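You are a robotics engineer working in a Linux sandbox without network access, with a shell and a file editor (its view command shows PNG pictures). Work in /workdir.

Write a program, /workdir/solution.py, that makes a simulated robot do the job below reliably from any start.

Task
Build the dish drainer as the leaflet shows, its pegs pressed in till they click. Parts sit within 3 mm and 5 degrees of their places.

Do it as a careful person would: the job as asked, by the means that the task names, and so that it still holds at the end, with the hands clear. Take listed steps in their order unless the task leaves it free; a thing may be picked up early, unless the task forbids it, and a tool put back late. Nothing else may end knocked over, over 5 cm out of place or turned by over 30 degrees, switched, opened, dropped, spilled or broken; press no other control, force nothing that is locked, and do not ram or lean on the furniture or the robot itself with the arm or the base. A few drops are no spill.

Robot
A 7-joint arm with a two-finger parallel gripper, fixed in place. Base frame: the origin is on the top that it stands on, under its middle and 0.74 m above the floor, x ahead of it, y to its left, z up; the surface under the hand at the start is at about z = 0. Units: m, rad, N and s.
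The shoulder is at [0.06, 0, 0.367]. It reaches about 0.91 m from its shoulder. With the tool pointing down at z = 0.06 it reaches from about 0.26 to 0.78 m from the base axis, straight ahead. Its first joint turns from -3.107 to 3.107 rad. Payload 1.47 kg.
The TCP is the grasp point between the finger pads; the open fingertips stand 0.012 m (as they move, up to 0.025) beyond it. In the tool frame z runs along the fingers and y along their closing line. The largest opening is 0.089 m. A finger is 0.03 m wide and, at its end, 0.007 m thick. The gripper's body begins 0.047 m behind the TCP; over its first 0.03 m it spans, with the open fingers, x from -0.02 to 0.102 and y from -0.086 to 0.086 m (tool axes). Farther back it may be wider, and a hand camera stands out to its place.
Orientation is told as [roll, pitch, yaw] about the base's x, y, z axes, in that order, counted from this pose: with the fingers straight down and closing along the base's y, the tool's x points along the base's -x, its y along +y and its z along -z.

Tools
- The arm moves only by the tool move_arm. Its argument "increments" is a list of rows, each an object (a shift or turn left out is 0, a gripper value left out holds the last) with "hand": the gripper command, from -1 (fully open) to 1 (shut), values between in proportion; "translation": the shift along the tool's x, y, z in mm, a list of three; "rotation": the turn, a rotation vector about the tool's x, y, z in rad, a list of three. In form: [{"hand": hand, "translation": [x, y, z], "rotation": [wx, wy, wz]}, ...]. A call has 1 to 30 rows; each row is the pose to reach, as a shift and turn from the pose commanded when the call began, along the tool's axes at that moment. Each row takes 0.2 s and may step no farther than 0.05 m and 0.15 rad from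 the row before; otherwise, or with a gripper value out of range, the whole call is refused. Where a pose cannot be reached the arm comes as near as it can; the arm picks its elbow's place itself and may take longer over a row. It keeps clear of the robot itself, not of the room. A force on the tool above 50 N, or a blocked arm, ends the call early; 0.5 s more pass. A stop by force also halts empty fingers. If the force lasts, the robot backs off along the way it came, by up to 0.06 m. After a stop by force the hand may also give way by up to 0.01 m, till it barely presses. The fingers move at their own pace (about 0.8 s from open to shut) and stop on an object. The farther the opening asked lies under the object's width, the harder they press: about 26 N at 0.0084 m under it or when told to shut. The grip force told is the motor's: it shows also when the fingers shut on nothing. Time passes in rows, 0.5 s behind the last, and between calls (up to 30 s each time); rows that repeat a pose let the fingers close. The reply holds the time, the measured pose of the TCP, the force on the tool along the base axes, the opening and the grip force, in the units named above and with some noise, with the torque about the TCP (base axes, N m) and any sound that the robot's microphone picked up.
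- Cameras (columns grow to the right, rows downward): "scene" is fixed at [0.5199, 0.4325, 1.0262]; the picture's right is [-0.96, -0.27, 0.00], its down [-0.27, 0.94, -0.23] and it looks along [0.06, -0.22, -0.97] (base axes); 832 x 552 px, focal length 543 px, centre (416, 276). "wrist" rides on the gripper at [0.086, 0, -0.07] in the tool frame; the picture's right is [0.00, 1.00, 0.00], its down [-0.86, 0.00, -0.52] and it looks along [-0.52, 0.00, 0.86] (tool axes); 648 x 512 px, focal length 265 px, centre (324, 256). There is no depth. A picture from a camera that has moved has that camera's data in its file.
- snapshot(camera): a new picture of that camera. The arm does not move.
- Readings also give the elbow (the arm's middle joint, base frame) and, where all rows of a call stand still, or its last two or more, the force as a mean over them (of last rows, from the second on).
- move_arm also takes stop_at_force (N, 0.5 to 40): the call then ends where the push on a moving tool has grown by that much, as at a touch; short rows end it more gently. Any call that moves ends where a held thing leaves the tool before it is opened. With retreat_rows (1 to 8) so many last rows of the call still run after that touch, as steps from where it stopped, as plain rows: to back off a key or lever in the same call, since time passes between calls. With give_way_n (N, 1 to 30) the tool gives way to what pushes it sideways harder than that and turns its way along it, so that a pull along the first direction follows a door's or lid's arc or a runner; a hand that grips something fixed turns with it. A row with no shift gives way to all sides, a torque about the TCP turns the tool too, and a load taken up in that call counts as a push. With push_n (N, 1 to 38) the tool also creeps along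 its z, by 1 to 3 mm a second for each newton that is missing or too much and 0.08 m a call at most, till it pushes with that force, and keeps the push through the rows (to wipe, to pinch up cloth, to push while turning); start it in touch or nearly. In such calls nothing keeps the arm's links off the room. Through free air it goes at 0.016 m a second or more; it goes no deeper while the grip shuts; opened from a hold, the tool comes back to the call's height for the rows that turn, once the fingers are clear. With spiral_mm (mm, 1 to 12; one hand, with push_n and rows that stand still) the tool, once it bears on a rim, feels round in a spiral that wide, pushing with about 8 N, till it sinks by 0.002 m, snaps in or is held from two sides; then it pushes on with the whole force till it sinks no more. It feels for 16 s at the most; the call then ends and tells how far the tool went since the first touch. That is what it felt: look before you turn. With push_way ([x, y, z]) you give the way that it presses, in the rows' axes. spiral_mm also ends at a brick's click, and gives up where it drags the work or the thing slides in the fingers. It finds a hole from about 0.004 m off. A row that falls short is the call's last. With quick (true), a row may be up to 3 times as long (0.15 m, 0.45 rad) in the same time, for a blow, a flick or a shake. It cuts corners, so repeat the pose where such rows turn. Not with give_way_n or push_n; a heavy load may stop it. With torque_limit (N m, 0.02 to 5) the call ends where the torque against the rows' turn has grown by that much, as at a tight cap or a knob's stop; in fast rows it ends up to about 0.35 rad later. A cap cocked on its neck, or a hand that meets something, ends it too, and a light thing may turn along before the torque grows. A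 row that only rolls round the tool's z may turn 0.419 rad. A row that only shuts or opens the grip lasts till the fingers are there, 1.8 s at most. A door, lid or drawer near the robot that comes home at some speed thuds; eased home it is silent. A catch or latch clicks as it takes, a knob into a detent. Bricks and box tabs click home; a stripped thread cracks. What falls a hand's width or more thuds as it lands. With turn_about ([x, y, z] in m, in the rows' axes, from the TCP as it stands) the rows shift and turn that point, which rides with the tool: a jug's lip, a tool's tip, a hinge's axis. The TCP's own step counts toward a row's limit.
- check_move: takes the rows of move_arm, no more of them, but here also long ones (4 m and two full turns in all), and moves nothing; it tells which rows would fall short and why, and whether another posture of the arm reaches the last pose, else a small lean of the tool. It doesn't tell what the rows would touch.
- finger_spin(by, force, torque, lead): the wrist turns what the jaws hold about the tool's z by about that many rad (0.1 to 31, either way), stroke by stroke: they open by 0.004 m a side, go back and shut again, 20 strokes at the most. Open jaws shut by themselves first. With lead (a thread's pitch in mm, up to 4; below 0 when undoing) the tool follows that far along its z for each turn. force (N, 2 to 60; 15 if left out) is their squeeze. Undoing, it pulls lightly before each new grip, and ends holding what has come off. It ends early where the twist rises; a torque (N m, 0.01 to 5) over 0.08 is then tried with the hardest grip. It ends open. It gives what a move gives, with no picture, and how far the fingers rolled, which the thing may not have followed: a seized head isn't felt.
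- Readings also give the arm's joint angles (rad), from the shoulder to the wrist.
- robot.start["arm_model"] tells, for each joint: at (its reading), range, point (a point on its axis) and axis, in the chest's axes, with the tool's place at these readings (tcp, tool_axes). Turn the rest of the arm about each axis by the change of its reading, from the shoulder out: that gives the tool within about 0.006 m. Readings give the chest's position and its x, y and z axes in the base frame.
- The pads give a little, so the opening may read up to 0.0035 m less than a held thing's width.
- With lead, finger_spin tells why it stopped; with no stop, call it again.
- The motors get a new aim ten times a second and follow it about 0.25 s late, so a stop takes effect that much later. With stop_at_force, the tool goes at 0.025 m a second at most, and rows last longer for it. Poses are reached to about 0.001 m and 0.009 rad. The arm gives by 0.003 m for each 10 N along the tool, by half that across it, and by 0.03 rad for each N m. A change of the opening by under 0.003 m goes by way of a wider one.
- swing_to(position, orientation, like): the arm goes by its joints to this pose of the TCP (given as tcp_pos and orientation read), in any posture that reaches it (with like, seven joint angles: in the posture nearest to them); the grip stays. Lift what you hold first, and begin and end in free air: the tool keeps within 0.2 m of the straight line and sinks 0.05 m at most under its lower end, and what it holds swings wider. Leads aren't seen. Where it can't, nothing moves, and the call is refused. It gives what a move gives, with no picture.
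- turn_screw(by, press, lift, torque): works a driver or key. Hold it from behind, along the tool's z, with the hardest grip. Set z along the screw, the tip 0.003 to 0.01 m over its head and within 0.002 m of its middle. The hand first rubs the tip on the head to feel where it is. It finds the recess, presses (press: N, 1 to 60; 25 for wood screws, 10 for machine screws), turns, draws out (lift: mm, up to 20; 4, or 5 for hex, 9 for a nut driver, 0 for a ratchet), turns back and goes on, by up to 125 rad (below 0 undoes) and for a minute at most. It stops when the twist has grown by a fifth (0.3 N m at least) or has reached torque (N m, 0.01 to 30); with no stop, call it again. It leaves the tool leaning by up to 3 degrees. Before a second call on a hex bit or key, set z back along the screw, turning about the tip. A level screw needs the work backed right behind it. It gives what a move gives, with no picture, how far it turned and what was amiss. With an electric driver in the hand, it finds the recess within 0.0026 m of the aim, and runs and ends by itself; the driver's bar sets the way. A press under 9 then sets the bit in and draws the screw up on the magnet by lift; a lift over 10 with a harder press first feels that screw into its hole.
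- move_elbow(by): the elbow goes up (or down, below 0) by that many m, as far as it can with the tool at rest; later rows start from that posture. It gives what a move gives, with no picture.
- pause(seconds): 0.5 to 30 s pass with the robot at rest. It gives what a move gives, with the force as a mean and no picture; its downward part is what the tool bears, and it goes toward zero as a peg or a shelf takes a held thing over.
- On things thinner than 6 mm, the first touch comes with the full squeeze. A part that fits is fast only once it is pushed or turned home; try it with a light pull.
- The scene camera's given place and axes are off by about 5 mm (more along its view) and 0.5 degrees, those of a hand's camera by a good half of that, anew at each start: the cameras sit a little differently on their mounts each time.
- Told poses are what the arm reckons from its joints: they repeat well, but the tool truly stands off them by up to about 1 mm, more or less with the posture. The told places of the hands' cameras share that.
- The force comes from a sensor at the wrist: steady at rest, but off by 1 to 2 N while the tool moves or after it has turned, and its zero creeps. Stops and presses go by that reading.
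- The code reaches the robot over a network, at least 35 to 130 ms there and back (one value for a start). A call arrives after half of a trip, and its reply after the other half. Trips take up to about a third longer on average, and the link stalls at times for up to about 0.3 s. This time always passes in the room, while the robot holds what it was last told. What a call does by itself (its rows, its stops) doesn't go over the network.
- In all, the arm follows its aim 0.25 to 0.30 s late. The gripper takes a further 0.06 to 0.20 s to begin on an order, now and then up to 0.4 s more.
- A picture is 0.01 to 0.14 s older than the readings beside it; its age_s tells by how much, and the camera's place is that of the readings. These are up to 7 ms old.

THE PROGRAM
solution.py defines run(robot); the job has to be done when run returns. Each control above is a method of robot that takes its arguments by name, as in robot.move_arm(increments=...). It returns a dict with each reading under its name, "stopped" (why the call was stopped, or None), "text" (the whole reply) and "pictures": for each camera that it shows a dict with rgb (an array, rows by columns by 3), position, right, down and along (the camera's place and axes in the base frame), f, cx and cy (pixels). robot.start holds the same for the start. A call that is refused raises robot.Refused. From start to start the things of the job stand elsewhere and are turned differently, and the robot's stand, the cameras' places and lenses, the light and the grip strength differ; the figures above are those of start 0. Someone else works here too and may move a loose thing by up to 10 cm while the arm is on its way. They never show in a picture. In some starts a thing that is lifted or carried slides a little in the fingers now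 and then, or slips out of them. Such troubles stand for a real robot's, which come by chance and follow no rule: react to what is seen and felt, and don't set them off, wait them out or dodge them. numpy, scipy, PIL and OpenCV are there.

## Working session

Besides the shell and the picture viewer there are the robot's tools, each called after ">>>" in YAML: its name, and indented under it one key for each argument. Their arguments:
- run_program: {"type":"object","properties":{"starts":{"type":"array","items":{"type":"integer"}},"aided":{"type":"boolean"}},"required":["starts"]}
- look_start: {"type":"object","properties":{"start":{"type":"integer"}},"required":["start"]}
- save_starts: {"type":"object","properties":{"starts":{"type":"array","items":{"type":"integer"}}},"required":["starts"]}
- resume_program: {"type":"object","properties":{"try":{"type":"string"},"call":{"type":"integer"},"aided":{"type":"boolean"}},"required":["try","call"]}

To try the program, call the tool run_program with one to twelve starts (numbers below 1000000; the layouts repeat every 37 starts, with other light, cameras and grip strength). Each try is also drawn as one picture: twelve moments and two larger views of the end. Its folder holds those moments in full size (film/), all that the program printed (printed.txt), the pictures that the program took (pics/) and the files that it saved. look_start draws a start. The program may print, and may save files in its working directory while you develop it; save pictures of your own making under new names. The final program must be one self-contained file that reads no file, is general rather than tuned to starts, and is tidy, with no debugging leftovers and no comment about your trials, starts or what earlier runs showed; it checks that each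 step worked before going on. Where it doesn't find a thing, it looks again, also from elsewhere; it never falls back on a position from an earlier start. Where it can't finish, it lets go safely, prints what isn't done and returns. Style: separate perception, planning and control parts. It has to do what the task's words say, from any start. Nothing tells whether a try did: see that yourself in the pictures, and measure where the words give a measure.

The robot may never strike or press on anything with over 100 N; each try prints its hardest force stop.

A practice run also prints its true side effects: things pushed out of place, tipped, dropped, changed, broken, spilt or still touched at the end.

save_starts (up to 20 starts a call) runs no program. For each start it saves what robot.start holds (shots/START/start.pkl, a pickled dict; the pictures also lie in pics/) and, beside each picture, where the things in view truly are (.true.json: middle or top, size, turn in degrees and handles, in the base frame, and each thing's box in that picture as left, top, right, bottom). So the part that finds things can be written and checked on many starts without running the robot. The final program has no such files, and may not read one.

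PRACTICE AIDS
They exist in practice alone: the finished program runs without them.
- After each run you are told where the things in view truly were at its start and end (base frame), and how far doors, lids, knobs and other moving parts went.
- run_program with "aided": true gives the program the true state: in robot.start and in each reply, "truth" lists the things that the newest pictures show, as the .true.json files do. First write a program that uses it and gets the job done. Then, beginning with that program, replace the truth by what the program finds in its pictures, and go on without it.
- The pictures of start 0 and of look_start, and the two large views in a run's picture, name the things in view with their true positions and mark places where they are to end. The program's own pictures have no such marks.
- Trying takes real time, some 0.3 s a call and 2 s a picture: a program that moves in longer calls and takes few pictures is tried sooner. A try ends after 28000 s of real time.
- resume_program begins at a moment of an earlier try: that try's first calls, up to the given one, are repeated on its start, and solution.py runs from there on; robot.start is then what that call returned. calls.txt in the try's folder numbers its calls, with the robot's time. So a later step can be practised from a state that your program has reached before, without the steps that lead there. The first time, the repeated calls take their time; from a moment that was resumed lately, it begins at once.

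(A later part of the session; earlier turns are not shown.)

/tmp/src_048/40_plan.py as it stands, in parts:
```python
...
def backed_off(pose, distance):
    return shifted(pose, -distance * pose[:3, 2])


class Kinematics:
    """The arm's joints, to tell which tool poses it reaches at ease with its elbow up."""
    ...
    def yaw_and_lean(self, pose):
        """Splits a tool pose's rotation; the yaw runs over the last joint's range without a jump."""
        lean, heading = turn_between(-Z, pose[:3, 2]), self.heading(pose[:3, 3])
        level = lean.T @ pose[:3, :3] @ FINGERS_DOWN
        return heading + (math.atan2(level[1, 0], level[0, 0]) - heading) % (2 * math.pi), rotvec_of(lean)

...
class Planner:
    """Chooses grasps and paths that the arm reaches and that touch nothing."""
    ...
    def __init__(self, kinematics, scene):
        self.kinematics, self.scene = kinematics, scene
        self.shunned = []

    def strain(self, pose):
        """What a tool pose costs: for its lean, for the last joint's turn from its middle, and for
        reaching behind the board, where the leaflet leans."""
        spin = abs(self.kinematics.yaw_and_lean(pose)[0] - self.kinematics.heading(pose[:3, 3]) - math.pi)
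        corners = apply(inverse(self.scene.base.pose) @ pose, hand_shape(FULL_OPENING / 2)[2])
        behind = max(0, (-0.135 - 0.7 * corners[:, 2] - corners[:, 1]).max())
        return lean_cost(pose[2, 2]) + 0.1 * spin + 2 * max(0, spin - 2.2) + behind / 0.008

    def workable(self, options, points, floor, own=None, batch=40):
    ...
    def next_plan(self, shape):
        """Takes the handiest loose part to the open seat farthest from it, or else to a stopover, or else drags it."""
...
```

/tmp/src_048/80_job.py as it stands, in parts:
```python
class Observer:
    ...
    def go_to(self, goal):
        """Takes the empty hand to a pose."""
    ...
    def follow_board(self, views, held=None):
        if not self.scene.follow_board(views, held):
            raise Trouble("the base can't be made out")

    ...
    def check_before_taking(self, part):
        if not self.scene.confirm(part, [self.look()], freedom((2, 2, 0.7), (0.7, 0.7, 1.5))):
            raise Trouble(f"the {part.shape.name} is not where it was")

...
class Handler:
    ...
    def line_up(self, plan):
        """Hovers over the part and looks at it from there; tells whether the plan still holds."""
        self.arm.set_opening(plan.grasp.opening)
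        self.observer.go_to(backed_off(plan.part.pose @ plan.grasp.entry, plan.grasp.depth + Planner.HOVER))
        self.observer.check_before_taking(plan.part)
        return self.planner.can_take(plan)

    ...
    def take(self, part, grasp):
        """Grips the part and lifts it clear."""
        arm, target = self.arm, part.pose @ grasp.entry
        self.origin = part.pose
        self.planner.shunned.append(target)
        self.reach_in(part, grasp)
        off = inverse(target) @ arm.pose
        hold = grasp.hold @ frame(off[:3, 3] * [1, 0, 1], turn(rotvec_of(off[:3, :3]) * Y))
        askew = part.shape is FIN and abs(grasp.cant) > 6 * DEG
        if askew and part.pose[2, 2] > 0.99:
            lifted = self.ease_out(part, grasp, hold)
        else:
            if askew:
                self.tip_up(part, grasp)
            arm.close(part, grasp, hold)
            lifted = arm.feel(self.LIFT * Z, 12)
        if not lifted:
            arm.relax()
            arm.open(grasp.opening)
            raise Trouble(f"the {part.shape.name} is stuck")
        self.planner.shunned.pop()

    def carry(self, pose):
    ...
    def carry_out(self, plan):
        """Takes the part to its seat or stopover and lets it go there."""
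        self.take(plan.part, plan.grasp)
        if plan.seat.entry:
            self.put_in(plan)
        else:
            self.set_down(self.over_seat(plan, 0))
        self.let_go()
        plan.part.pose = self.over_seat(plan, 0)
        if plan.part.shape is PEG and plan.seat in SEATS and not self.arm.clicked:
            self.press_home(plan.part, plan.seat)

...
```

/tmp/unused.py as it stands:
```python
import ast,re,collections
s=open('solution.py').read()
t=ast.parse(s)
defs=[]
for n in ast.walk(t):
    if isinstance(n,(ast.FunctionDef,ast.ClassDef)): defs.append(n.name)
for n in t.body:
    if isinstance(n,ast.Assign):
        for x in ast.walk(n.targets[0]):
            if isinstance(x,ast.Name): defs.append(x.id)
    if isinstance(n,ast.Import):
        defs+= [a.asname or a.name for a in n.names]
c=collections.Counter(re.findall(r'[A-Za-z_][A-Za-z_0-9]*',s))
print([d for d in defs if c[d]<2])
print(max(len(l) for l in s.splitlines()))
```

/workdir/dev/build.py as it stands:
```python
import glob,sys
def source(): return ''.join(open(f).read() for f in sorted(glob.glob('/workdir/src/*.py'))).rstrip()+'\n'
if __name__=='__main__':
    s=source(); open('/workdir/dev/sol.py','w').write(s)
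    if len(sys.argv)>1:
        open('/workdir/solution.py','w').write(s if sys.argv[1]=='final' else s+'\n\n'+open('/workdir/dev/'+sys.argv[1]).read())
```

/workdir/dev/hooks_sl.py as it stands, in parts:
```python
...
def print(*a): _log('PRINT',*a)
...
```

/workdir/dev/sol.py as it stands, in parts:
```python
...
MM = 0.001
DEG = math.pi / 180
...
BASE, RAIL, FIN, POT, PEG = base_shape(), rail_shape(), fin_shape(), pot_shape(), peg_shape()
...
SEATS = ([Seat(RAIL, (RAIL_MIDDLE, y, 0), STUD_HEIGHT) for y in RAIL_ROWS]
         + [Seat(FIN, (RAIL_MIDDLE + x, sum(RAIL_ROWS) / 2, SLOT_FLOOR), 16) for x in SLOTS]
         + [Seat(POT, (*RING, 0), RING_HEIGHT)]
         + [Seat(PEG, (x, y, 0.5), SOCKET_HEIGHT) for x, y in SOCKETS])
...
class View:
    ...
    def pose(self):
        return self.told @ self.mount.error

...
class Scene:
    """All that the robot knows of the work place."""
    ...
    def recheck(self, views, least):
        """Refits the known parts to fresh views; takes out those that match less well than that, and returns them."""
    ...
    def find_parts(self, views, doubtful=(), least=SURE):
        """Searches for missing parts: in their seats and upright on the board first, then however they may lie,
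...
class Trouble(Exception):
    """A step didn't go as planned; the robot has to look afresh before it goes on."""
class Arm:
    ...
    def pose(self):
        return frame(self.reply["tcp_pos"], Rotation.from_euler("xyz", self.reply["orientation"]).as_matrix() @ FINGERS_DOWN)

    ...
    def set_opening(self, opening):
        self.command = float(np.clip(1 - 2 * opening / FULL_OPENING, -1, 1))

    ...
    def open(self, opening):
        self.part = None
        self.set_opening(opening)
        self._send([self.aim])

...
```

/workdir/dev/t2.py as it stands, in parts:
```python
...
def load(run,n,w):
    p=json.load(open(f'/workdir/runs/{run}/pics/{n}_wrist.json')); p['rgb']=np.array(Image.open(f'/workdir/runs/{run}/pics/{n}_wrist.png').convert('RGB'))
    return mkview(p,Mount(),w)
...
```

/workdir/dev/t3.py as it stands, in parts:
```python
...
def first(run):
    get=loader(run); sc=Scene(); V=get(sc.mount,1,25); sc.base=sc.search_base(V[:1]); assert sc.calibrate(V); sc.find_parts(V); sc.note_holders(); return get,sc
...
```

View /tmp/b.jpg

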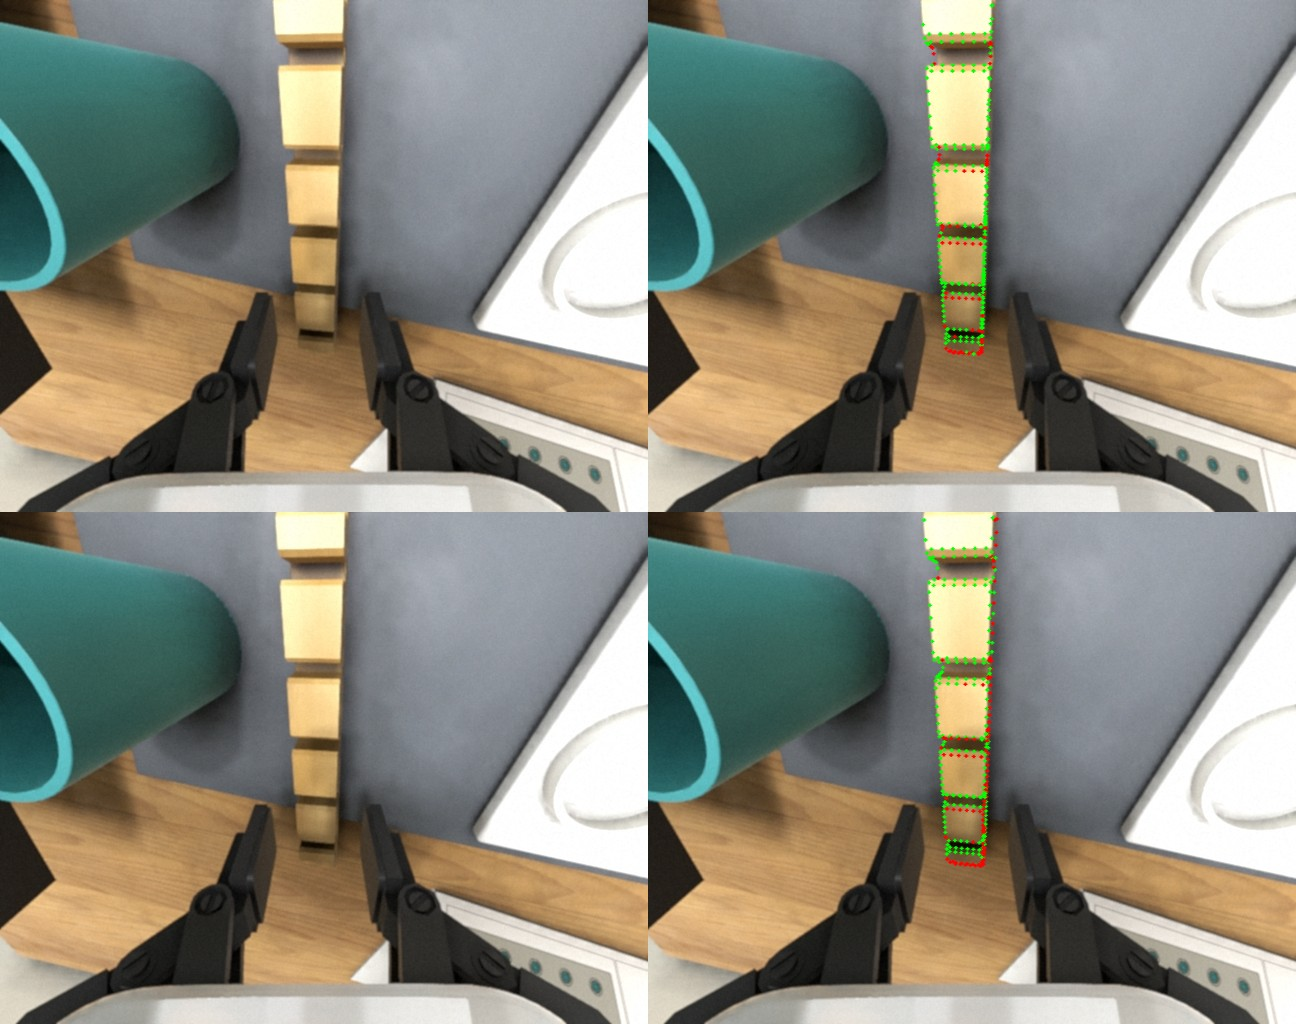

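```bash
cd /workdir; python3 - <<'EOF'
def sub(f,a,b):
    s=open(f).read(); assert s.count(a)==1,(f,a); open(f,'w').write(s.replace(a,b))
sub('src/40_plan.py','''        self.shunned = []

''','''        self.shunned = []

    @contextlib.contextmanager
    def trying(self, tool):
        """If the step within fails, this tool pose is shunned, so that the next look and grip come from elsewhere."""
        self.shunned.append(tool)
        yield
        self.shunned.pop()

''')
sub('src/80_job.py','''        self.arm.set_opening(plan.grasp.opening)
        self.observer.go_to(backed_off(plan.part.pose @ plan.grasp.entry, plan.grasp.depth + Planner.HOVER))
        self.observer.check_before_taking(plan.part)
        return''','''        target = plan.part.pose @ plan.grasp.entry
        self.arm.set_opening(plan.grasp.opening)
        with self.planner.trying(target):
            self.observer.go_to(backed_off(target, plan.grasp.depth + Planner.HOVER))
            self.observer.check_before_taking(plan.part)
        return''')
sub('src/80_job.py','''        self.planner.shunned.append(target)
''','')
sub('src/80_job.py','''            raise Trouble(f"the {part.shape.name} is stuck")
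        self.planner.shunned.pop()
''','''            raise Trouble(f"the {part.shape.name} is stuck")
''')
sub('src/80_job.py','''        self.take(plan.part, plan.grasp)
''','''        with self.planner.trying(plan.part.pose @ plan.grasp.entry):
            self.take(plan.part, plan.grasp)
''')
EOF
cd dev; cat > t19.py <<'EOF'
from t3 import *
for run,a,b,shape in (('049_start3014',49,69,RAIL),('048_start3001',50,70,RAIL),('048_start3005',0,0,RAIL),('049_start3010',111,131,FIN),('048_start3005',0,0,PEG),('048_start3005',0,0,POT)):
    get,sc=first(run)
    if a:
        V=get(sc.mount,a,b); sc.follow_board(V); sc.find_parts(V,sc.recheck(V,Scene.CLEAR))
    K=Kinematics(pickle.load(open('/workdir/shots/0/start.pkl','rb'))); P=Planner(K,sc); print(run,shape.name)
    for i in range(5):
        p=P.next_plan(shape); T=p.part.pose@p.grasp.entry; y,l=K.yaw_and_lean(T)
        print('  ',(T[:3,3]*1000).round(0),'yaw %.0f lean %.0f cant %.0f depth %.0f cost %.1f seat %s'%(y/DEG,np.linalg.norm(l)/DEG,p.grasp.cant/DEG,p.grasp.depth/MM,p.grasp.cost,p.seat in SEATS))
        with contextlib.suppress(Trouble), P.trying(T): raise Trouble('x')
    n=len(P.shunned)
    with P.trying(T): pass
    assert len(P.shunned)==n==5
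EOF
./py t19.py; diff <(cat /tmp/src_048/*) <(cat ../src/*)
```

```text
049_start3014 rail
   [281. -57.  38.] yaw 280 lean 7 cant 7 depth 22 cost 1.7 seat True
   [277. -30.  40.] yaw 281 lean 17 cant 7 depth 22 cost 0.9 seat True
   [278. -40.  38.] yaw 100 lean 7 cant -7 depth 22 cost 1.3 seat True
   [280. -40.  38.] yaw 100 lean 13 cant -13 depth 22 cost 2.0 seat True
   [277. -23.  38.] yaw 280 lean 13 cant 13 depth 22 cost 1.6 seat True
048_start3001 rail
   [327.  18.  38.] yaw 103 lean 1 cant 0 depth 22 cost 0.0 seat True
   [327.  18.  38.] yaw 283 lean 1 cant 0 depth 22 cost 0.0 seat True
   [320.  51.  38.] yaw 103 lean 1 cant 0 depth 22 cost 0.8 seat True
   [329.  19.  38.] yaw 103 lean 8 cant -7 depth 22 cost 0.9 seat True
   [329.  19.  38.] yaw 283 lean 8 cant 7 depth 22 cost 0.9 seat True
048_start3005 rail
   [330.  80.  38.] yaw 270 lean 0 cant 0 depth 22 cost 0.0 seat True
   [330.  80.  38.] yaw 90 lean 0 cant 0 depth 22 cost 0.0 seat True
   [330.  46.  38.] yaw 270 lean 0 cant 0 depth 22 cost 0.8 seat True
   [330.  46.  38.] yaw 90 lean 0 cant 0 depth 22 cost 0.8 seat True
   [330. 114.  38.] yaw 90 lean 0 cant 0 depth 22 cost 0.8 seat True
049_start3010 fin
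   [783.  -4.  87.] yaw 90 lean 17 cant 0 depth 30 cost 0.0 seat True
   [783.  -4.  87.] yaw 270 lean 17 cant 0 depth 30 cost 0.0 seat True
   [784.  -4.  87.] yaw 90 lean 13 cant -4 depth 30 cost 0.8 seat True
   [784.  -4.  87.] yaw 270 lean 13 cant 4 depth 30 cost 0.8 seat True
   [783.  -4.  87.] yaw 90 lean 21 cant 4 depth 30 cost 0.8 seat True
048_start3005 peg
   [430. 232.  93.] yaw 210 lean 1 cant 0 depth 44 cost 0.0 seat True
   [430. 232.  93.] yaw 225 lean 1 cant 0 depth 44 cost 0.0 seat True
   [430. 232.  93.] yaw 195 lean 1 cant 0 depth 44 cost 0.0 seat True
   [430. 232.  93.] yaw 240 lean 1 cant 0 depth 44 cost 0.0 seat True
   [430. 232.  93.] yaw 180 lean 1 cant 0 depth 44 cost 0.0 seat True
048_start3005 pot
   [198.  55.  81.] yaw 195 lean 33 cant 0 depth 44 cost 0.0 seat True
   [198.  55.  81.] yaw 210 lean 33 cant 0 depth 44 cost 0.0 seat True
   [198.  55.  81.] yaw 225 lean 32 cant 0 depth 44 cost 0.0 seat True
   [198.  55.  81.] yaw 180 lean 33 cant 0 depth 44 cost 0.0 seat True
   [198.  55.  81.] yaw 240 lean 32 cant 0 depth 44 cost 0.0 seat True
1347a1348,1354
>     @contextlib.contextmanager
>     def trying(self, tool):
>         """If the step within fails, this tool pose is shunned, so that the next look and grip come from elsewhere."""
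>         self.shunned.append(tool)
>         yield
>         self.shunned.pop()
> 
1839a1847
>         target = plan.part.pose @ plan.grasp.entry
1841,1842c1849,1851
<         self.observer.go_to(backed_off(plan.part.pose @ plan.grasp.entry, plan.grasp.depth + Planner.HOVER))
<         self.observer.check_before_taking(plan.part)
---
>         with self.planner.trying(target):
>             self.observer.go_to(backed_off(target, plan.grasp.depth + Planner.HOVER))
>             self.observer.check_before_taking(plan.part)
1885d1893
<         self.planner.shunned.append(target)
1901d1908
<         self.planner.shunned.pop()
2001c2008,2009
<         self.take(plan.part, plan.grasp)
---
>         with self.planner.trying(plan.part.pose @ plan.grasp.entry):
>             self.take(plan.part, plan.grasp)
```

```bash
cd /workdir/dev; ./py build.py final; cd ..; python3 /tmp/unused.py; python3 -m py_compile solution.py && wc -l solution.py; rm -rf __pycache__ /tmp/src_050; cp -r src /tmp/src_050; cp solution.py /tmp/final_d.py; grep -n "#" solution.py | grep -v "===="
```

```text
[]
130
2111 solution.py
18:# Geometry: poses are 4 x 4 matrices, lengths are in m
113:# The kit: shapes (given in mm, z up as assembled) and where each part belongs on the base
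301:# Places on the board for a part that no single grip takes to its seat, best first.
302:# A rail is left leaning past its balance, so that it settles on the next of its sides.
384:# Perception
1089:# Planning
1339:    # Room under a carried part: as much as it can slide down between the pads and still be held.
1570:# Control
1740:    # Viewpoints: the tool's offset from the base in m, its yaw, and its lean about x and y in degrees.
1968:        if plan.part.shape is POT:  # It may have swung aside on the ring instead of sinking in.
```

>>> run_program:
  starts: [3014,4017,4018,4019,4020,4021,4022,4023]
  aided: false

```text
start 3014: the program ran to its end; ended at 464 s after 304 calls; force stops 0; side effects: none; picture: runs/050_start3014/film.png
truly, at the start (base frame, m): slotted rail middle [0.33, 0.03, 0.022], turned -90.0 degrees; slotted rail middle [0.273, -0.024, 0.022], turned 100.0 degrees; plate fin middle [0.87, 0.045, 0.048], turned -180.0 degrees; plate fin middle [0.836, 0.045, 0.048], turned -180.0 degrees; plate fin middle [0.802, 0.045, 0.048], turned -180.0 degrees; plate fin middle [0.768, 0.045, 0.048], turned -180.0 degrees; plate fin middle [0.734, 0.045, 0.048], turned -180.0 degrees; cutlery pot middle [0.198, 0.005, 0.056], turned -180.0 degrees; cup peg middle [0.43, 0.182, 0.054], turned -180.0 degrees; cup peg middle [0.372, 0.182, 0.054], turned -180.0 degrees; cup peg middle [0.314, 0.182, 0.054], turned -180.0 degrees; cup peg middle [0.256, 0.182, 0.054], turned -180.0 degrees; cup peg middle [0.198, 0.182, 0.054], turned -180.0 degrees; grey work board middle [0.53, 0.065, 0.016], turned -180.0 degrees; drainer base middle [0.53, 0.03, 0.024], turned -180.0 degrees
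truly, at the end (base frame, m): slotted rail middle [0.57, -0.042, 0.037], turned -180.0 degrees; slotted rail middle [0.57, 0.039, 0.037], turned 0.0 degrees; plate fin middle [0.638, -0.001, 0.066], turned 180.0 degrees; plate fin middle [0.604, -0.001, 0.066], turned 180.0 degrees; plate fin middle [0.57, -0.001, 0.066], turned -180.0 degrees; plate fin middle [0.536, -0.001, 0.066], turned -180.0 degrees; plate fin middle [0.502, -0.001, 0.066], turned -180.0 degrees; cutlery pot middle [0.42, -0.011, 0.071], turned 139.0 degrees; cup peg middle [0.647, 0.104, 0.069], turned 164.0 degrees; cup peg middle [0.589, 0.104, 0.069], turned 164.0 degrees; cup peg middle [0.53, 0.104, 0.069], turned 164.0 degrees; cup peg middle [0.473, 0.104, 0.069], turned 162.0 degrees; cup peg middle [0.415, 0.104, 0.069], turned 138.0 degrees; drainer base middle [0.53, 0.03, 0.024], turned -180.0 degrees; grey work board middle [0.53, 0.065, 0.016], turned -180.0 degrees; dish drainer leaflet middle [0.581, -0.272, 0.133], turned 171.0 degrees
Looking again: the rail is not where it was.
The drainer is built.

start 4017: the program ran to its end; ended at 419 s after 295 calls; force stops 0; side effects: none; picture: runs/050_start4017/film.png
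truly, at the start (base frame, m): slotted rail middle [0.33, 0.03, 0.022], turned -90.0 degrees; slotted rail middle [0.272, 0.03, 0.022], turned -90.0 degrees; plate fin middle [0.87, 0.045, 0.048], turned -180.0 degrees; plate fin middle [0.836, 0.045, 0.048], turned -180.0 degrees; plate fin middle [0.802, 0.045, 0.048], turned -180.0 degrees; plate fin middle [0.768, 0.045, 0.048], turned -180.0 degrees; plate fin middle [0.734, 0.045, 0.048], turned -180.0 degrees; cutlery pot middle [0.198, 0.005, 0.056], turned -180.0 degrees; cup peg middle [0.43, 0.182, 0.054], turned -180.0 degrees; cup peg middle [0.372, 0.182, 0.054], turned -180.0 degrees; cup peg middle [0.314, 0.182, 0.054], turned -180.0 degrees; cup peg middle [0.256, 0.182, 0.054], turned -180.0 degrees; cup peg middle [0.198, 0.182, 0.054], turned -180.0 degrees; grey work board middle [0.53, 0.065, 0.016], turned -180.0 degrees; drainer base middle [0.53, 0.03, 0.024], turned -180.0 degrees
truly, at the end (base frame, m): slotted rail middle [0.571, -0.042, 0.037], turned -180.0 degrees; slotted rail middle [0.571, 0.039, 0.037], turned 0.0 degrees; plate fin middle [0.639, -0.001, 0.066], turned 180.0 degrees; plate fin middle [0.605, -0.001, 0.066], turned -180.0 degrees; plate fin middle [0.571, -0.001, 0.066], turned 180.0 degrees; plate fin middle [0.537, -0.001, 0.066], turned -180.0 degrees; plate fin middle [0.503, -0.002, 0.066], turned -180.0 degrees; cutlery pot middle [0.421, -0.011, 0.071], turned 135.0 degrees; cup peg middle [0.647, 0.104, 0.069], turned 164.0 degrees; cup peg middle [0.589, 0.104, 0.069], turned 164.0 degrees; cup peg middle [0.531, 0.104, 0.069], turned 164.0 degrees; cup peg middle [0.473, 0.104, 0.069], turned 150.0 degrees; cup peg middle [0.415, 0.104, 0.069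], turned 137.0 degrees; drainer base middle [0.53, 0.03, 0.024], turned -180.0 degrees; grey work board middle [0.53, 0.065, 0.016], turned -180.0 degrees; dish drainer leaflet middle [0.614, -0.281, 0.133], turned -179.0 degrees
The drainer is built.

start 4018: the program ran to its end; ended at 412 s after 278 calls; force stops 0; side effects: none; picture: runs/050_start4018/film.png
truly, at the start (base frame, m): slotted rail middle [0.33, 0.13, 0.022], turned -90.0 degrees; slotted rail middle [0.275, 0.146, 0.022], turned 92.0 degrees; plate fin middle [0.87, 0.145, 0.048], turned -180.0 degrees; plate fin middle [0.836, 0.145, 0.048], turned -180.0 degrees; plate fin middle [0.802, 0.145, 0.048], turned -180.0 degrees; plate fin middle [0.768, 0.145, 0.048], turned -180.0 degrees; plate fin middle [0.734, 0.145, 0.048], turned -180.0 degrees; cutlery pot middle [0.198, 0.105, 0.056], turned -180.0 degrees; cup peg middle [0.43, 0.282, 0.054], turned -180.0 degrees; cup peg middle [0.372, 0.282, 0.054], turned -180.0 degrees; cup peg middle [0.314, 0.282, 0.054], turned -180.0 degrees; cup peg middle [0.256, 0.282, 0.054], turned -180.0 degrees; cup peg middle [0.198, 0.282, 0.054], turned -180.0 degrees; drainer base middle [0.53, 0.13, 0.024], turned -180.0 degrees; grey work board middle [0.53, 0.165, 0.016], turned -180.0 degrees
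truly, at the end (base frame, m): slotted rail middle [0.57, 0.058, 0.037], turned 180.0 degrees; slotted rail middle [0.57, 0.139, 0.037], turned -180.0 degrees; plate fin middle [0.638, 0.099, 0.066], turned 180.0 degrees; plate fin middle [0.604, 0.099, 0.066], turned 180.0 degrees; plate fin middle [0.57, 0.099, 0.066], turned 180.0 degrees; plate fin middle [0.536, 0.099, 0.066], turned 180.0 degrees; plate fin middle [0.502, 0.099, 0.066], turned 180.0 degrees; cutlery pot middle [0.421, 0.091, 0.071], turned 180.0 degrees; cup peg middle [0.646, 0.204, 0.069], turned 165.0 degrees; cup peg middle [0.589, 0.204, 0.069], turned 151.0 degrees; cup peg middle [0.53, 0.204, 0.069], turned 165.0 degrees; cup peg middle [0.473, 0.204, 0.069], turned 151.0 degrees; cup peg middle [0.415, 0.205, 0.069], turned 151.0 degrees; drainer base middle [0.53, 0.13, 0.024], turned -180.0 degrees; grey work board middle [0.53, 0.165, 0.016], turned -180.0 degrees; dish drainer leaflet middle [0.438, -0.158, 0.133], turned -172.0 degrees
The drainer is built.

start 4019: the program ran to its end; ended at 458 s after 315 calls; force stops 0; side effects: none; picture: runs/050_start4019/film.png
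truly, at the start (base frame, m): slotted rail middle [0.33, 0.03, 0.022], turned -90.0 degrees; slotted rail middle [0.272, 0.03, 0.022], turned -90.0 degrees; plate fin middle [0.87, 0.045, 0.048], turned -180.0 degrees; plate fin middle [0.836, 0.045, 0.048], turned -180.0 degrees; plate fin middle [0.802, 0.045, 0.048], turned -180.0 degrees; plate fin middle [0.768, 0.045, 0.048], turned -180.0 degrees; plate fin middle [0.734, 0.045, 0.048], turned -180.0 degrees; cutlery pot middle [0.198, 0.005, 0.056], turned -180.0 degrees; cup peg middle [0.43, 0.182, 0.054], turned -180.0 degrees; cup peg middle [0.372, 0.182, 0.054], turned -180.0 degrees; cup peg middle [0.314, 0.182, 0.054], turned -180.0 degrees; cup peg middle [0.256, 0.182, 0.054], turned -180.0 degrees; cup peg middle [0.198, 0.182, 0.054], turned -180.0 degrees; drainer base middle [0.53, 0.03, 0.024], turned -180.0 degrees; grey work board middle [0.53, 0.065, 0.016], turned -180.0 degrees
truly, at the end (base frame, m): slotted rail middle [0.57, -0.042, 0.037], turned -180.0 degrees; slotted rail middle [0.571, 0.039, 0.037], turned 0.0 degrees; plate fin middle [0.638, -0.002, 0.066], turned 180.0 degrees; plate fin middle [0.604, -0.001, 0.066], turned 180.0 degrees; plate fin middle [0.57, -0.002, 0.066], turned 180.0 degrees; plate fin middle [0.536, -0.001, 0.066], turned 180.0 degrees; plate fin middle [0.502, -0.001, 0.066], turned 180.0 degrees; cutlery pot middle [0.421, -0.01, 0.071], turned 135.0 degrees; cup peg middle [0.646, 0.104, 0.069], turned 164.0 degrees; cup peg middle [0.589, 0.104, 0.069], turned 163.0 degrees; cup peg middle [0.53, 0.104, 0.069], turned 164.0 degrees; cup peg middle [0.473, 0.104, 0.069], turned 136.0 degrees; cup peg middle [0.415, 0.104, 0.069], turned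 160.0 degrees; drainer base middle [0.53, 0.03, 0.024], turned 180.0 degrees; grey work board middle [0.53, 0.065, 0.016], turned -180.0 degrees; dish drainer leaflet middle [0.528, -0.258, 0.133], turned -178.0 degrees
Looking again: the fin is not where it was.
The drainer is built.

start 4020: the program ran to its end; ended at 415 s after 278 calls; force stops 0; side effects: none; picture: runs/050_start4020/film.png
truly, at the start (base frame, m): slotted rail middle [0.343, -0.084, 0.022], turned 89.0 degrees; slotted rail middle [0.272, -0.02, 0.022], turned -90.0 degrees; plate fin middle [0.87, -0.005, 0.048], turned -180.0 degrees; plate fin middle [0.836, -0.005, 0.048], turned -180.0 degrees; plate fin middle [0.802, -0.005, 0.048], turned -180.0 degrees; plate fin middle [0.768, -0.005, 0.048], turned -180.0 degrees; plate fin middle [0.734, -0.005, 0.048], turned -180.0 degrees; cutlery pot middle [0.225, 0.197, 0.052], turned -87.0 degrees; cup peg middle [0.43, 0.132, 0.054], turned -180.0 degrees; cup peg middle [0.372, 0.132, 0.054], turned -180.0 degrees; cup peg middle [0.314, 0.132, 0.054], turned -180.0 degrees; cup peg middle [0.256, 0.132, 0.054], turned -180.0 degrees; cup peg middle [0.198, 0.132, 0.054], turned -180.0 degrees; dish drainer leaflet middle [0.431, -0.34, 0.133], turned -174.0 degrees; drainer base middle [0.53, -0.02, 0.024], turned -180.0 degrees; grey work board middle [0.53, 0.015, 0.016], turned -180.0 degrees
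truly, at the end (base frame, m): slotted rail middle [0.57, -0.011, 0.037], turned 180.0 degrees; slotted rail middle [0.57, -0.092, 0.037], turned 0.0 degrees; plate fin middle [0.639, -0.052, 0.066], turned 180.0 degrees; plate fin middle [0.605, -0.052, 0.066], turned 180.0 degrees; plate fin middle [0.57, -0.052, 0.066], turned 180.0 degrees; plate fin middle [0.537, -0.051, 0.066], turned 180.0 degrees; plate fin middle [0.503, -0.051, 0.066], turned 180.0 degrees; cutlery pot middle [0.42, -0.06, 0.071], turned -160.0 degrees; cup peg middle [0.646, 0.054, 0.069], turned 166.0 degrees; cup peg middle [0.589, 0.054, 0.069], turned 149.0 degrees; cup peg middle [0.531, 0.054, 0.069], turned 149.0 degrees; cup peg middle [0.473, 0.054, 0.069], turned 149.0 degrees; cup peg middle [0.415, 0.055, 0.069], turned 150.0 degrees; drainer base middle [0.53, -0.02, 0.024], turned 180.0 degrees; grey work board middle [0.53, 0.015, 0.016], turned 180.0 degrees; dish drainer leaflet middle [0.431, -0.34, 0.133], turned -174.0 degrees
The drainer is built.

start 4021: the program ran to its end; ended at 432 s after 286 calls; force stops 0; side effects: none; picture: runs/050_start4021/film.png
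truly, at the start (base frame, m): slotted rail middle [0.33, 0.08, 0.022], turned -90.0 degrees; slotted rail middle [0.272, 0.08, 0.022], turned -90.0 degrees; plate fin middle [0.87, 0.095, 0.048], turned -180.0 degrees; plate fin middle [0.836, 0.095, 0.048], turned -180.0 degrees; plate fin middle [0.802, 0.095, 0.048], turned -180.0 degrees; plate fin middle [0.768, 0.095, 0.048], turned -180.0 degrees; plate fin middle [0.734, 0.095, 0.048], turned -180.0 degrees; cutlery pot middle [0.198, 0.055, 0.056], turned -180.0 degrees; cup peg middle [0.43, 0.232, 0.054], turned -180.0 degrees; cup peg middle [0.372, 0.232, 0.054], turned -180.0 degrees; cup peg middle [0.314, 0.232, 0.054], turned -180.0 degrees; cup peg middle [0.256, 0.232, 0.054], turned -180.0 degrees; cup peg middle [0.198, 0.232, 0.054], turned -180.0 degrees; drainer base middle [0.53, 0.08, 0.024], turned -180.0 degrees; dish drainer leaflet middle [0.599, -0.179, 0.133], turned 179.0 degrees; grey work board middle [0.53, 0.115, 0.016], turned -180.0 degrees
truly, at the end (base frame, m): slotted rail middle [0.571, 0.009, 0.037], turned -180.0 degrees; slotted rail middle [0.571, 0.089, 0.037], turned 0.0 degrees; plate fin middle [0.639, 0.049, 0.066], turned -180.0 degrees; plate fin middle [0.605, 0.049, 0.066], turned -180.0 degrees; plate fin middle [0.571, 0.049, 0.066], turned 180.0 degrees; plate fin middle [0.536, 0.049, 0.066], turned 180.0 degrees; plate fin middle [0.503, 0.049, 0.066], turned -180.0 degrees; cutlery pot middle [0.421, 0.04, 0.071], turned 121.0 degrees; cup peg middle [0.646, 0.154, 0.069], turned 164.0 degrees; cup peg middle [0.589, 0.154, 0.069], turned 164.0 degrees; cup peg middle [0.53, 0.154, 0.069], turned 151.0 degrees; cup peg middle [0.473, 0.154,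 0.069], turned 150.0 degrees; cup peg middle [0.415, 0.155, 0.069], turned 151.0 degrees; drainer base middle [0.53, 0.08, 0.024], turned -180.0 degrees; grey work board middle [0.53, 0.115, 0.016], turned -180.0 degrees; dish drainer leaflet middle [0.599, -0.179, 0.133], turned 179.0 degrees
The drainer is built.

start 4022: the program ran to its end; ended at 774 s after 485 calls; force stops 0; side effects: none; picture: runs/050_start4022/film.png
truly, at the start (base frame, m): slotted rail middle [0.33, 0.03, 0.022], turned -90.0 degrees; slotted rail middle [0.272, 0.03, 0.022], turned -90.0 degrees; plate fin middle [0.87, 0.045, 0.048], turned -180.0 degrees; plate fin middle [0.836, 0.045, 0.048], turned -180.0 degrees; plate fin middle [0.802, 0.045, 0.048], turned -180.0 degrees; plate fin middle [0.768, 0.045, 0.048], turned -180.0 degrees; plate fin middle [0.734, 0.045, 0.048], turned -180.0 degrees; cutlery pot middle [0.198, 0.005, 0.056], turned -180.0 degrees; cup peg middle [0.43, 0.182, 0.054], turned -180.0 degrees; cup peg middle [0.372, 0.182, 0.054], turned -180.0 degrees; cup peg middle [0.314, 0.182, 0.054], turned -180.0 degrees; cup peg middle [0.256, 0.182, 0.054], turned -180.0 degrees; cup peg middle [0.198, 0.182, 0.054], turned -180.0 degrees; dish drainer leaflet middle [0.623, -0.239, 0.133], turned -176.0 degrees; drainer base middle [0.53, 0.03, 0.024], turned -180.0 degrees; grey work board middle [0.53, 0.065, 0.016], turned -180.0 degrees
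truly, at the end (base frame, m): slotted rail middle [0.57, -0.042, 0.037], turned 180.0 degrees; slotted rail middle [0.57, 0.039, 0.037], turned 0.0 degrees; plate fin middle [0.637, -0.001, 0.066], turned 180.0 degrees; plate fin middle [0.603, -0.001, 0.066], turned 180.0 degrees; plate fin middle [0.57, -0.002, 0.066], turned 180.0 degrees; plate fin middle [0.535, -0.001, 0.066], turned 180.0 degrees; plate fin middle [0.502, -0.001, 0.066], turned 180.0 degrees; cutlery pot middle [0.42, -0.011, 0.071], turned 135.0 degrees; cup peg middle [0.646, 0.104, 0.069], turned 165.0 degrees; cup peg middle [0.588, 0.104, 0.069], turned 164.0 degrees; cup peg middle [0.531, 0.104, 0.069], turned 164.0 degrees; cup peg middle [0.473, 0.104, 0.069], turned 150.0 degrees; cup peg middle [0.415, 0.104, 0.069], turned 150.0 degrees; drainer base middle [0.53, 0.03, 0.024], turned 180.0 degrees; grey work board middle [0.53, 0.065, 0.016], turned 180.0 degrees; dish drainer leaflet middle [0.623, -0.239, 0.133], turned -176.0 degrees
Looking again: the fin slipped out of the fingers.
Looking again: the fin can't be tipped up.
Looking again: the fin can't be tipped up.
Looking again: no grip on the fin stays within reach.
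Looking again: the fingers didn't close on the fin.
Looking again: the fingers didn't close on the fin.
The drainer is built.

start 4023: the program ran to its end; ended at 415 s after 276 calls; force stops 0; side effects: none; picture: runs/050_start4023/film.png
truly, at the start (base frame, m): slotted rail middle [0.33, 0.08, 0.022], turned -90.0 degrees; slotted rail middle [0.255, 0.078, 0.022], turned -90.0 degrees; plate fin middle [0.87, 0.095, 0.048], turned -180.0 degrees; plate fin middle [0.836, 0.095, 0.048], turned -180.0 degrees; plate fin middle [0.802, 0.095, 0.048], turned -180.0 degrees; plate fin middle [0.768, 0.095, 0.048], turned -180.0 degrees; plate fin middle [0.734, 0.095, 0.048], turned -180.0 degrees; cutlery pot middle [0.198, 0.055, 0.056], turned -180.0 degrees; cup peg middle [0.43, 0.232, 0.054], turned -180.0 degrees; cup peg middle [0.372, 0.232, 0.054], turned -180.0 degrees; cup peg middle [0.314, 0.232, 0.054], turned -180.0 degrees; cup peg middle [0.256, 0.232, 0.054], turned -180.0 degrees; cup peg middle [0.198, 0.232, 0.054], turned -180.0 degrees; grey work board middle [0.53, 0.115, 0.016], turned -180.0 degrees
truly, at the end (base frame, m): slotted rail middle [0.57, 0.009, 0.037], turned -180.0 degrees; slotted rail middle [0.57, 0.089, 0.037], turned 0.0 degrees; plate fin middle [0.638, 0.049, 0.066], turned -180.0 degrees; plate fin middle [0.604, 0.049, 0.066], turned -180.0 degrees; plate fin middle [0.571, 0.049, 0.066], turned -180.0 degrees; plate fin middle [0.537, 0.049, 0.066], turned -180.0 degrees; plate fin middle [0.502, 0.049, 0.066], turned -180.0 degrees; cutlery pot middle [0.42, 0.04, 0.071], turned 120.0 degrees; cup peg middle [0.646, 0.154, 0.069], turned 165.0 degrees; cup peg middle [0.589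, 0.154, 0.07], turned 165.0 degrees; cup peg middle [0.531, 0.154, 0.069], turned 150.0 degrees; cup peg middle [0.473, 0.154, 0.069], turned 150.0 degrees; cup peg middle [0.415, 0.155, 0.069], turned 151.0 degrees; drainer base middle [0.53, 0.08, 0.024], turned -180.0 degrees; grey work board middle [0.53, 0.115, 0.016], turned -180.0 degrees; dish drainer leaflet middle [0.43, -0.23, 0.133], turned -169.0 degrees
The drainer is built.
```

```bash
cd /workdir; cmp solution.py /tmp/final_d.py && echo same; awk '{printf "%s:%s:%s ", $1,$2,substr($4,1,2)}' runs/050_start4022/calls.txt | cut -c1-6500
```

```text
same
1:1.2:mo 2:5.0:sw 3:5.0:sn 4:7.9:sw 5:9.3:mo 6:9.3:sn 7:12.0:sw 8:12.8:mo 9:13.5:mo 10:13.6:sn 11:15.4:sw 12:15.4:sn 13:16.5:mo 14:18.0:sw 15:18.1:sn 16:20.7:sw 17:20.7:sn 18:23.1:sw 19:23.2:sn 20:25.1:sw 21:26.1:mo 22:26.2:sn 23:27.1:mo 24:30.1:sw 25:30.2:sn 26:50.8:mo 27:53.3:sw 28:54.7:mo 29:54.7:sn 30:56.0:mo 31:57.8:mo 32:59.1:mo 33:60.9:mo 34:66.0:mo 35:66.1:sn 36:67.5:mo 37:69.7:mo 38:71.2:mo 39:72.4:mo 40:73.3:mo 41:74.4:sw 42:74.5:sn 43:76.7:mo 44:79.4:sw 45:80.2:mo 46:80.2:sn 47:81.5:mo 48:83.3:mo 49:84.6:mo 50:86.4:mo 51:91.9:mo 52:91.9:sn 53:93.2:mo 54:95.4:mo 55:96.6:mo 56:97.8:mo 57:98.7:mo 58:99.6:sw 59:99.7:sn 60:102.2:mo 61:104.9:sw 62:104.9:sn 63:106.1:mo 64:108.3:mo 65:109.5:mo 66:111.3:mo 67:115.1:mo 68:115.1:sn 69:116.2:mo 70:119.0:mo 71:120.4:mo 72:121.8:mo 73:122.7:mo 74:123.7:sw 75:123.7:sn 76:126.3:mo 77:128.5:sw 78:130.1:mo 79:131.7:mo 80:131.7:sn 81:132.9:mo 82:135.1:mo 83:136.3:mo 84:138.1:mo 85:141.8:mo 86:141.9:sn 87:142.9:mo 88:146.0:mo 89:146.8:mo 90:147.6:mo 91:148.8:mo 92:150.1:mo 93:151.0:mo 94:152.0:sw 95:152.1:sn 96:154.8:mo 97:157.5:sw 98:159.2:mo 99:160.7:mo 100:160.8:sn 101:162.0:mo 102:164.0:mo 103:165.1:mo 104:166.1:mo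 105:167.4:mo 106:168.4:mo 107:170.0:mo 108:172.6:mo 109:173.6:mo 110:174.8:mo 111:177.1:mo 112:178.6:mo 113:181.2:sw 114:181.2:sn 115:183.9:sw 116:184.8:mo 117:184.9:sn 118:186.7:sw 119:186.8:sn 120:187.9:mo 121:189.5:sw 122:189.5:sn 123:192.2:sw 124:192.2:sn 125:194.6:sw 126:194.7:sn 127:197.4:sw 128:199.1:mo 129:199.2:sn 130:200.3:mo 131:203.3:sw 132:203.4:sn 133:231.4:mo 134:233.3:sw 135:234.9:mo 136:234.9:sn 137:236.1:mo 138:237.7:mo 139:239.1:mo 140:240.5:mo 141:242.9:mo 142:244.4:mo 143:245.2:mo 144:247.2:sw 145:247.3:sn 146:250.0:sw 147:251.0:mo 148:251.0:sn 149:252.8:sw 150:252.9:sn 151:254.1:mo 152:255.6:sw 153:255.6:sn 154:258.3:sw 155:258.3:sn 156:260.8:sw 157:260.9:sn 158:263.5:sw 159:264.5:mo 160:264.5:sn 161:265.5:mo 162:268.6:sw 163:268.6:sn 164:274.1:mo 165:277.2:sw 166:278.7:mo 167:278.8:sn 168:280.0:mo 169:281.6:mo 170:282.9:mo 171:284.3:mo 172:286.9:mo 173:288.6:mo 174:289.4:mo 175:292.2:sw 176:292.3:sn 177:295.0:sw 178:296.6:mo 179:296.6:sn 180:299.2:sw 181:299.2:sn 182:300.4:mo 183:302.1:sw 184:302.1:sn 185:304.8:sw 186:304.8:sn 187:307.3:sw 188:307.4:sn 189:310.0:sw 190:311.8:mo 191:311.8:sn 192:312.7:mo 193:315.8:sw 194:315.9:sn 195:321.4:mo 196:323.1:sw 197:324.5:mo 198:324.6:sn 199:327.0:mo 200:329.7:sw 201:330.8:mo 202:330.9:sn 203:333.1:mo 204:335.7:sw 205:336.8:mo 206:336.9:sn 207:338.3:mo 208:340.7:mo 209:342.0:mo 210:343.8:sw 211:343.8:sn 212:346.6:sw 213:347.5:mo 214:347.6:sn 215:349.4:sw 216:349.4:sn 217:350.6:mo 218:352.1:sw 219:352.2:sn 220:354.9:sw 221:354.9:sn 222:357.4:sw 223:357.4:sn 224:359.4:sw 225:360.4:mo 226:360.5:sn 227:361.4:mo 228:364.5:sw 229:364.6:sn 230:370.2:mo 231:371.8:sw 232:373.3:mo 233:373.4:sn 234:375.7:mo 235:378.3:sw 236:379.3:mo 237:379.4:sn 238:381.8:mo 239:384.3:sw 240:385.5:mo 241:385.5:sn 242:386.9:mo 243:388.5:mo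 244:392.2:mo 245:393.4:mo 246:394.6:mo 247:397.2:mo 248:398.8:mo 249:400.6:sw 250:400.6:sn 251:403.3:sw 252:404.3:mo 253:404.3:sn 254:406.1:sw 255:406.2:sn 256:407.4:mo 257:408.9:sw 258:408.9:sn 259:411.6:sw 260:411.6:sn 261:414.2:sw 262:414.2:sn 263:416.2:sw 264:417.2:mo 265:417.3:sn 266:418.2:mo 267:421.3:sw 268:421.4:sn 269:449.9:mo 270:451.4:sw 271:453.0:mo 272:453.0:sn 273:454.2:mo 274:455.8:mo 275:459.6:mo 276:461.0:mo 277:462.2:mo 278:464.6:mo 279:466.2:mo 280:467.8:sw 281:467.9:sn 282:470.6:sw 283:471.4:mo 284:472.2:mo 285:472.2:sn 286:474.0:sw 287:474.1:sn 288:475.3:mo 289:476.8:sw 290:476.9:sn 291:479.5:sw 292:479.6:sn 293:482.1:sw 294:482.1:sn 295:484.8:sw 296:486.5:mo 297:486.6:sn 298:487.5:mo 299:490.6:sw 300:490.7:sn 301:518.9:mo 302:521.2:sw 303:523.0:mo 304:523.0:sn 305:524.3:mo 306:525.8:mo 307:529.9:mo 308:531.1:mo 309:532.9:mo 310:537.2:mo 311:537.3:sn 312:538.4:mo 313:540.5:mo 314:541.9:mo 315:542.9:mo 316:544.2:mo 317:545.1:mo 318:546.1:sw 319:546.1:sn 320:549.1:mo 321:551.0:sw 322:551.9:mo 323:552.0:sn 324:553.2:mo 325:555.0:mo 326:556.4:mo 327:558.1:mo 328:559.1:mo 329:560.8:mo 330:562.9:mo 331:566.6:mo 332:566.6:sn 333:567.7:mo 334:568.5:mo 335:570.6:mo 336:571.8:mo 337:573.0:mo 338:573.9:mo 339:575.0:sw 340:575.0:sn 341:578.2:mo 342:579.9:sw 343:580.9:mo 344:581.0:sn 345:582.2:mo 346:584.0:mo 347:585.1:mo 348:586.1:mo 349:588.5:mo 350:591.7:mo 351:591.8:sn 352:592.9:mo 353:595.4:mo 354:596.4:mo 355:597.6:mo 356:598.7:mo 357:599.8:sw 358:599.8:sn 359:603.7:mo 360:606.3:sw 361:607.1:mo 362:607.1:sn 363:608.3:mo 364:610.9:mo 365:612.8:mo 366:614.6:mo 367:618.6:mo 368:618.6:sn 369:620.4:mo 370:623.5:mo 371:623.6:sn 372:625.5:mo 373:627.1:mo 374:628.0:mo 375:629.0:sw 376:629.0:sn 377:631.0:mo 378:632.5:sw 379:633.3:mo 380:633.3:sn 381:634.6:mo 382:637.1:mo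 383:638.3:mo 384:640.1:mo 385:643.2:mo 386:643.3:sn 387:644.6:mo 388:647.0:mo 389:647.8:mo 390:648.5:mo 391:649.5:mo 392:651.1:mo 393:652.2:mo 394:653.9:sw 395:653.9:sn 396:656.9:mo 397:658.7:sw 398:659.5:mo 399:659.5:sn 400:660.7:mo 401:663.3:mo 402:664.5:mo 403:666.2:mo 404:669.3:mo 405:669.4:sn 406:670.7:mo 407:671.5:mo 408:674.5:mo 409:675.3:mo 410:676.3:mo 411:677.0:mo 412:678.6:mo 413:680.1:mo 414:681.0:mo 415:682.0:sw 416:682.0:sn 417:683.9:mo 418:685.7:sw 419:686.5:mo 420:686.5:sn 421:687.8:mo 422:690.5:mo 423:691.8:mo 424:693.5:mo 425:696.7:mo 426:696.7:sn 427:698.1:mo 428:700.8:mo 429:701.6:mo 430:702.6:mo 431:704.2:mo 432:706.1:mo 433:707.7:mo 434:708.6:mo 435:709.6:sw 436:709.6:sn 437:711.7:mo 438:713.5:sw 439:714.3:mo 440:714.3:sn 441:715.5:mo 442:718.1:mo 443:719.3:mo 444:721.1:mo 445:724.2:mo 446:724.3:sn 447:725.6:mo 448:728.4:mo 449:729.1:mo 450:730.1:mo 451:730.9:mo 452:732.3:mo 453:733.9:mo 454:734.7:mo 455:735.6:mo 456:736.7:sw 457:736.8:sn 458:739.0:mo 459:741.1:sw 460:741.9:mo 461:741.9:sn 462:743.1:mo 463:743.9:mo 464:746.7:mo 465:747.9:mo 466:749.7:mo 467:753.5:mo 468:753.6:sn 469:755.0:mo 470:757.0:mo 471:758.2:mo 472:759.2:mo 473:760.1:mo 474:761.1:mo 475:762.7:mo 476:763.6:mo 477:764.6:sw 478:764.7:sn 479:766.4:mo 480:768.9:sw 481:769.0:sn 482:771.5:sw 483:771.6:sn 484:774.3:sw 485:774.3:sn 
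```

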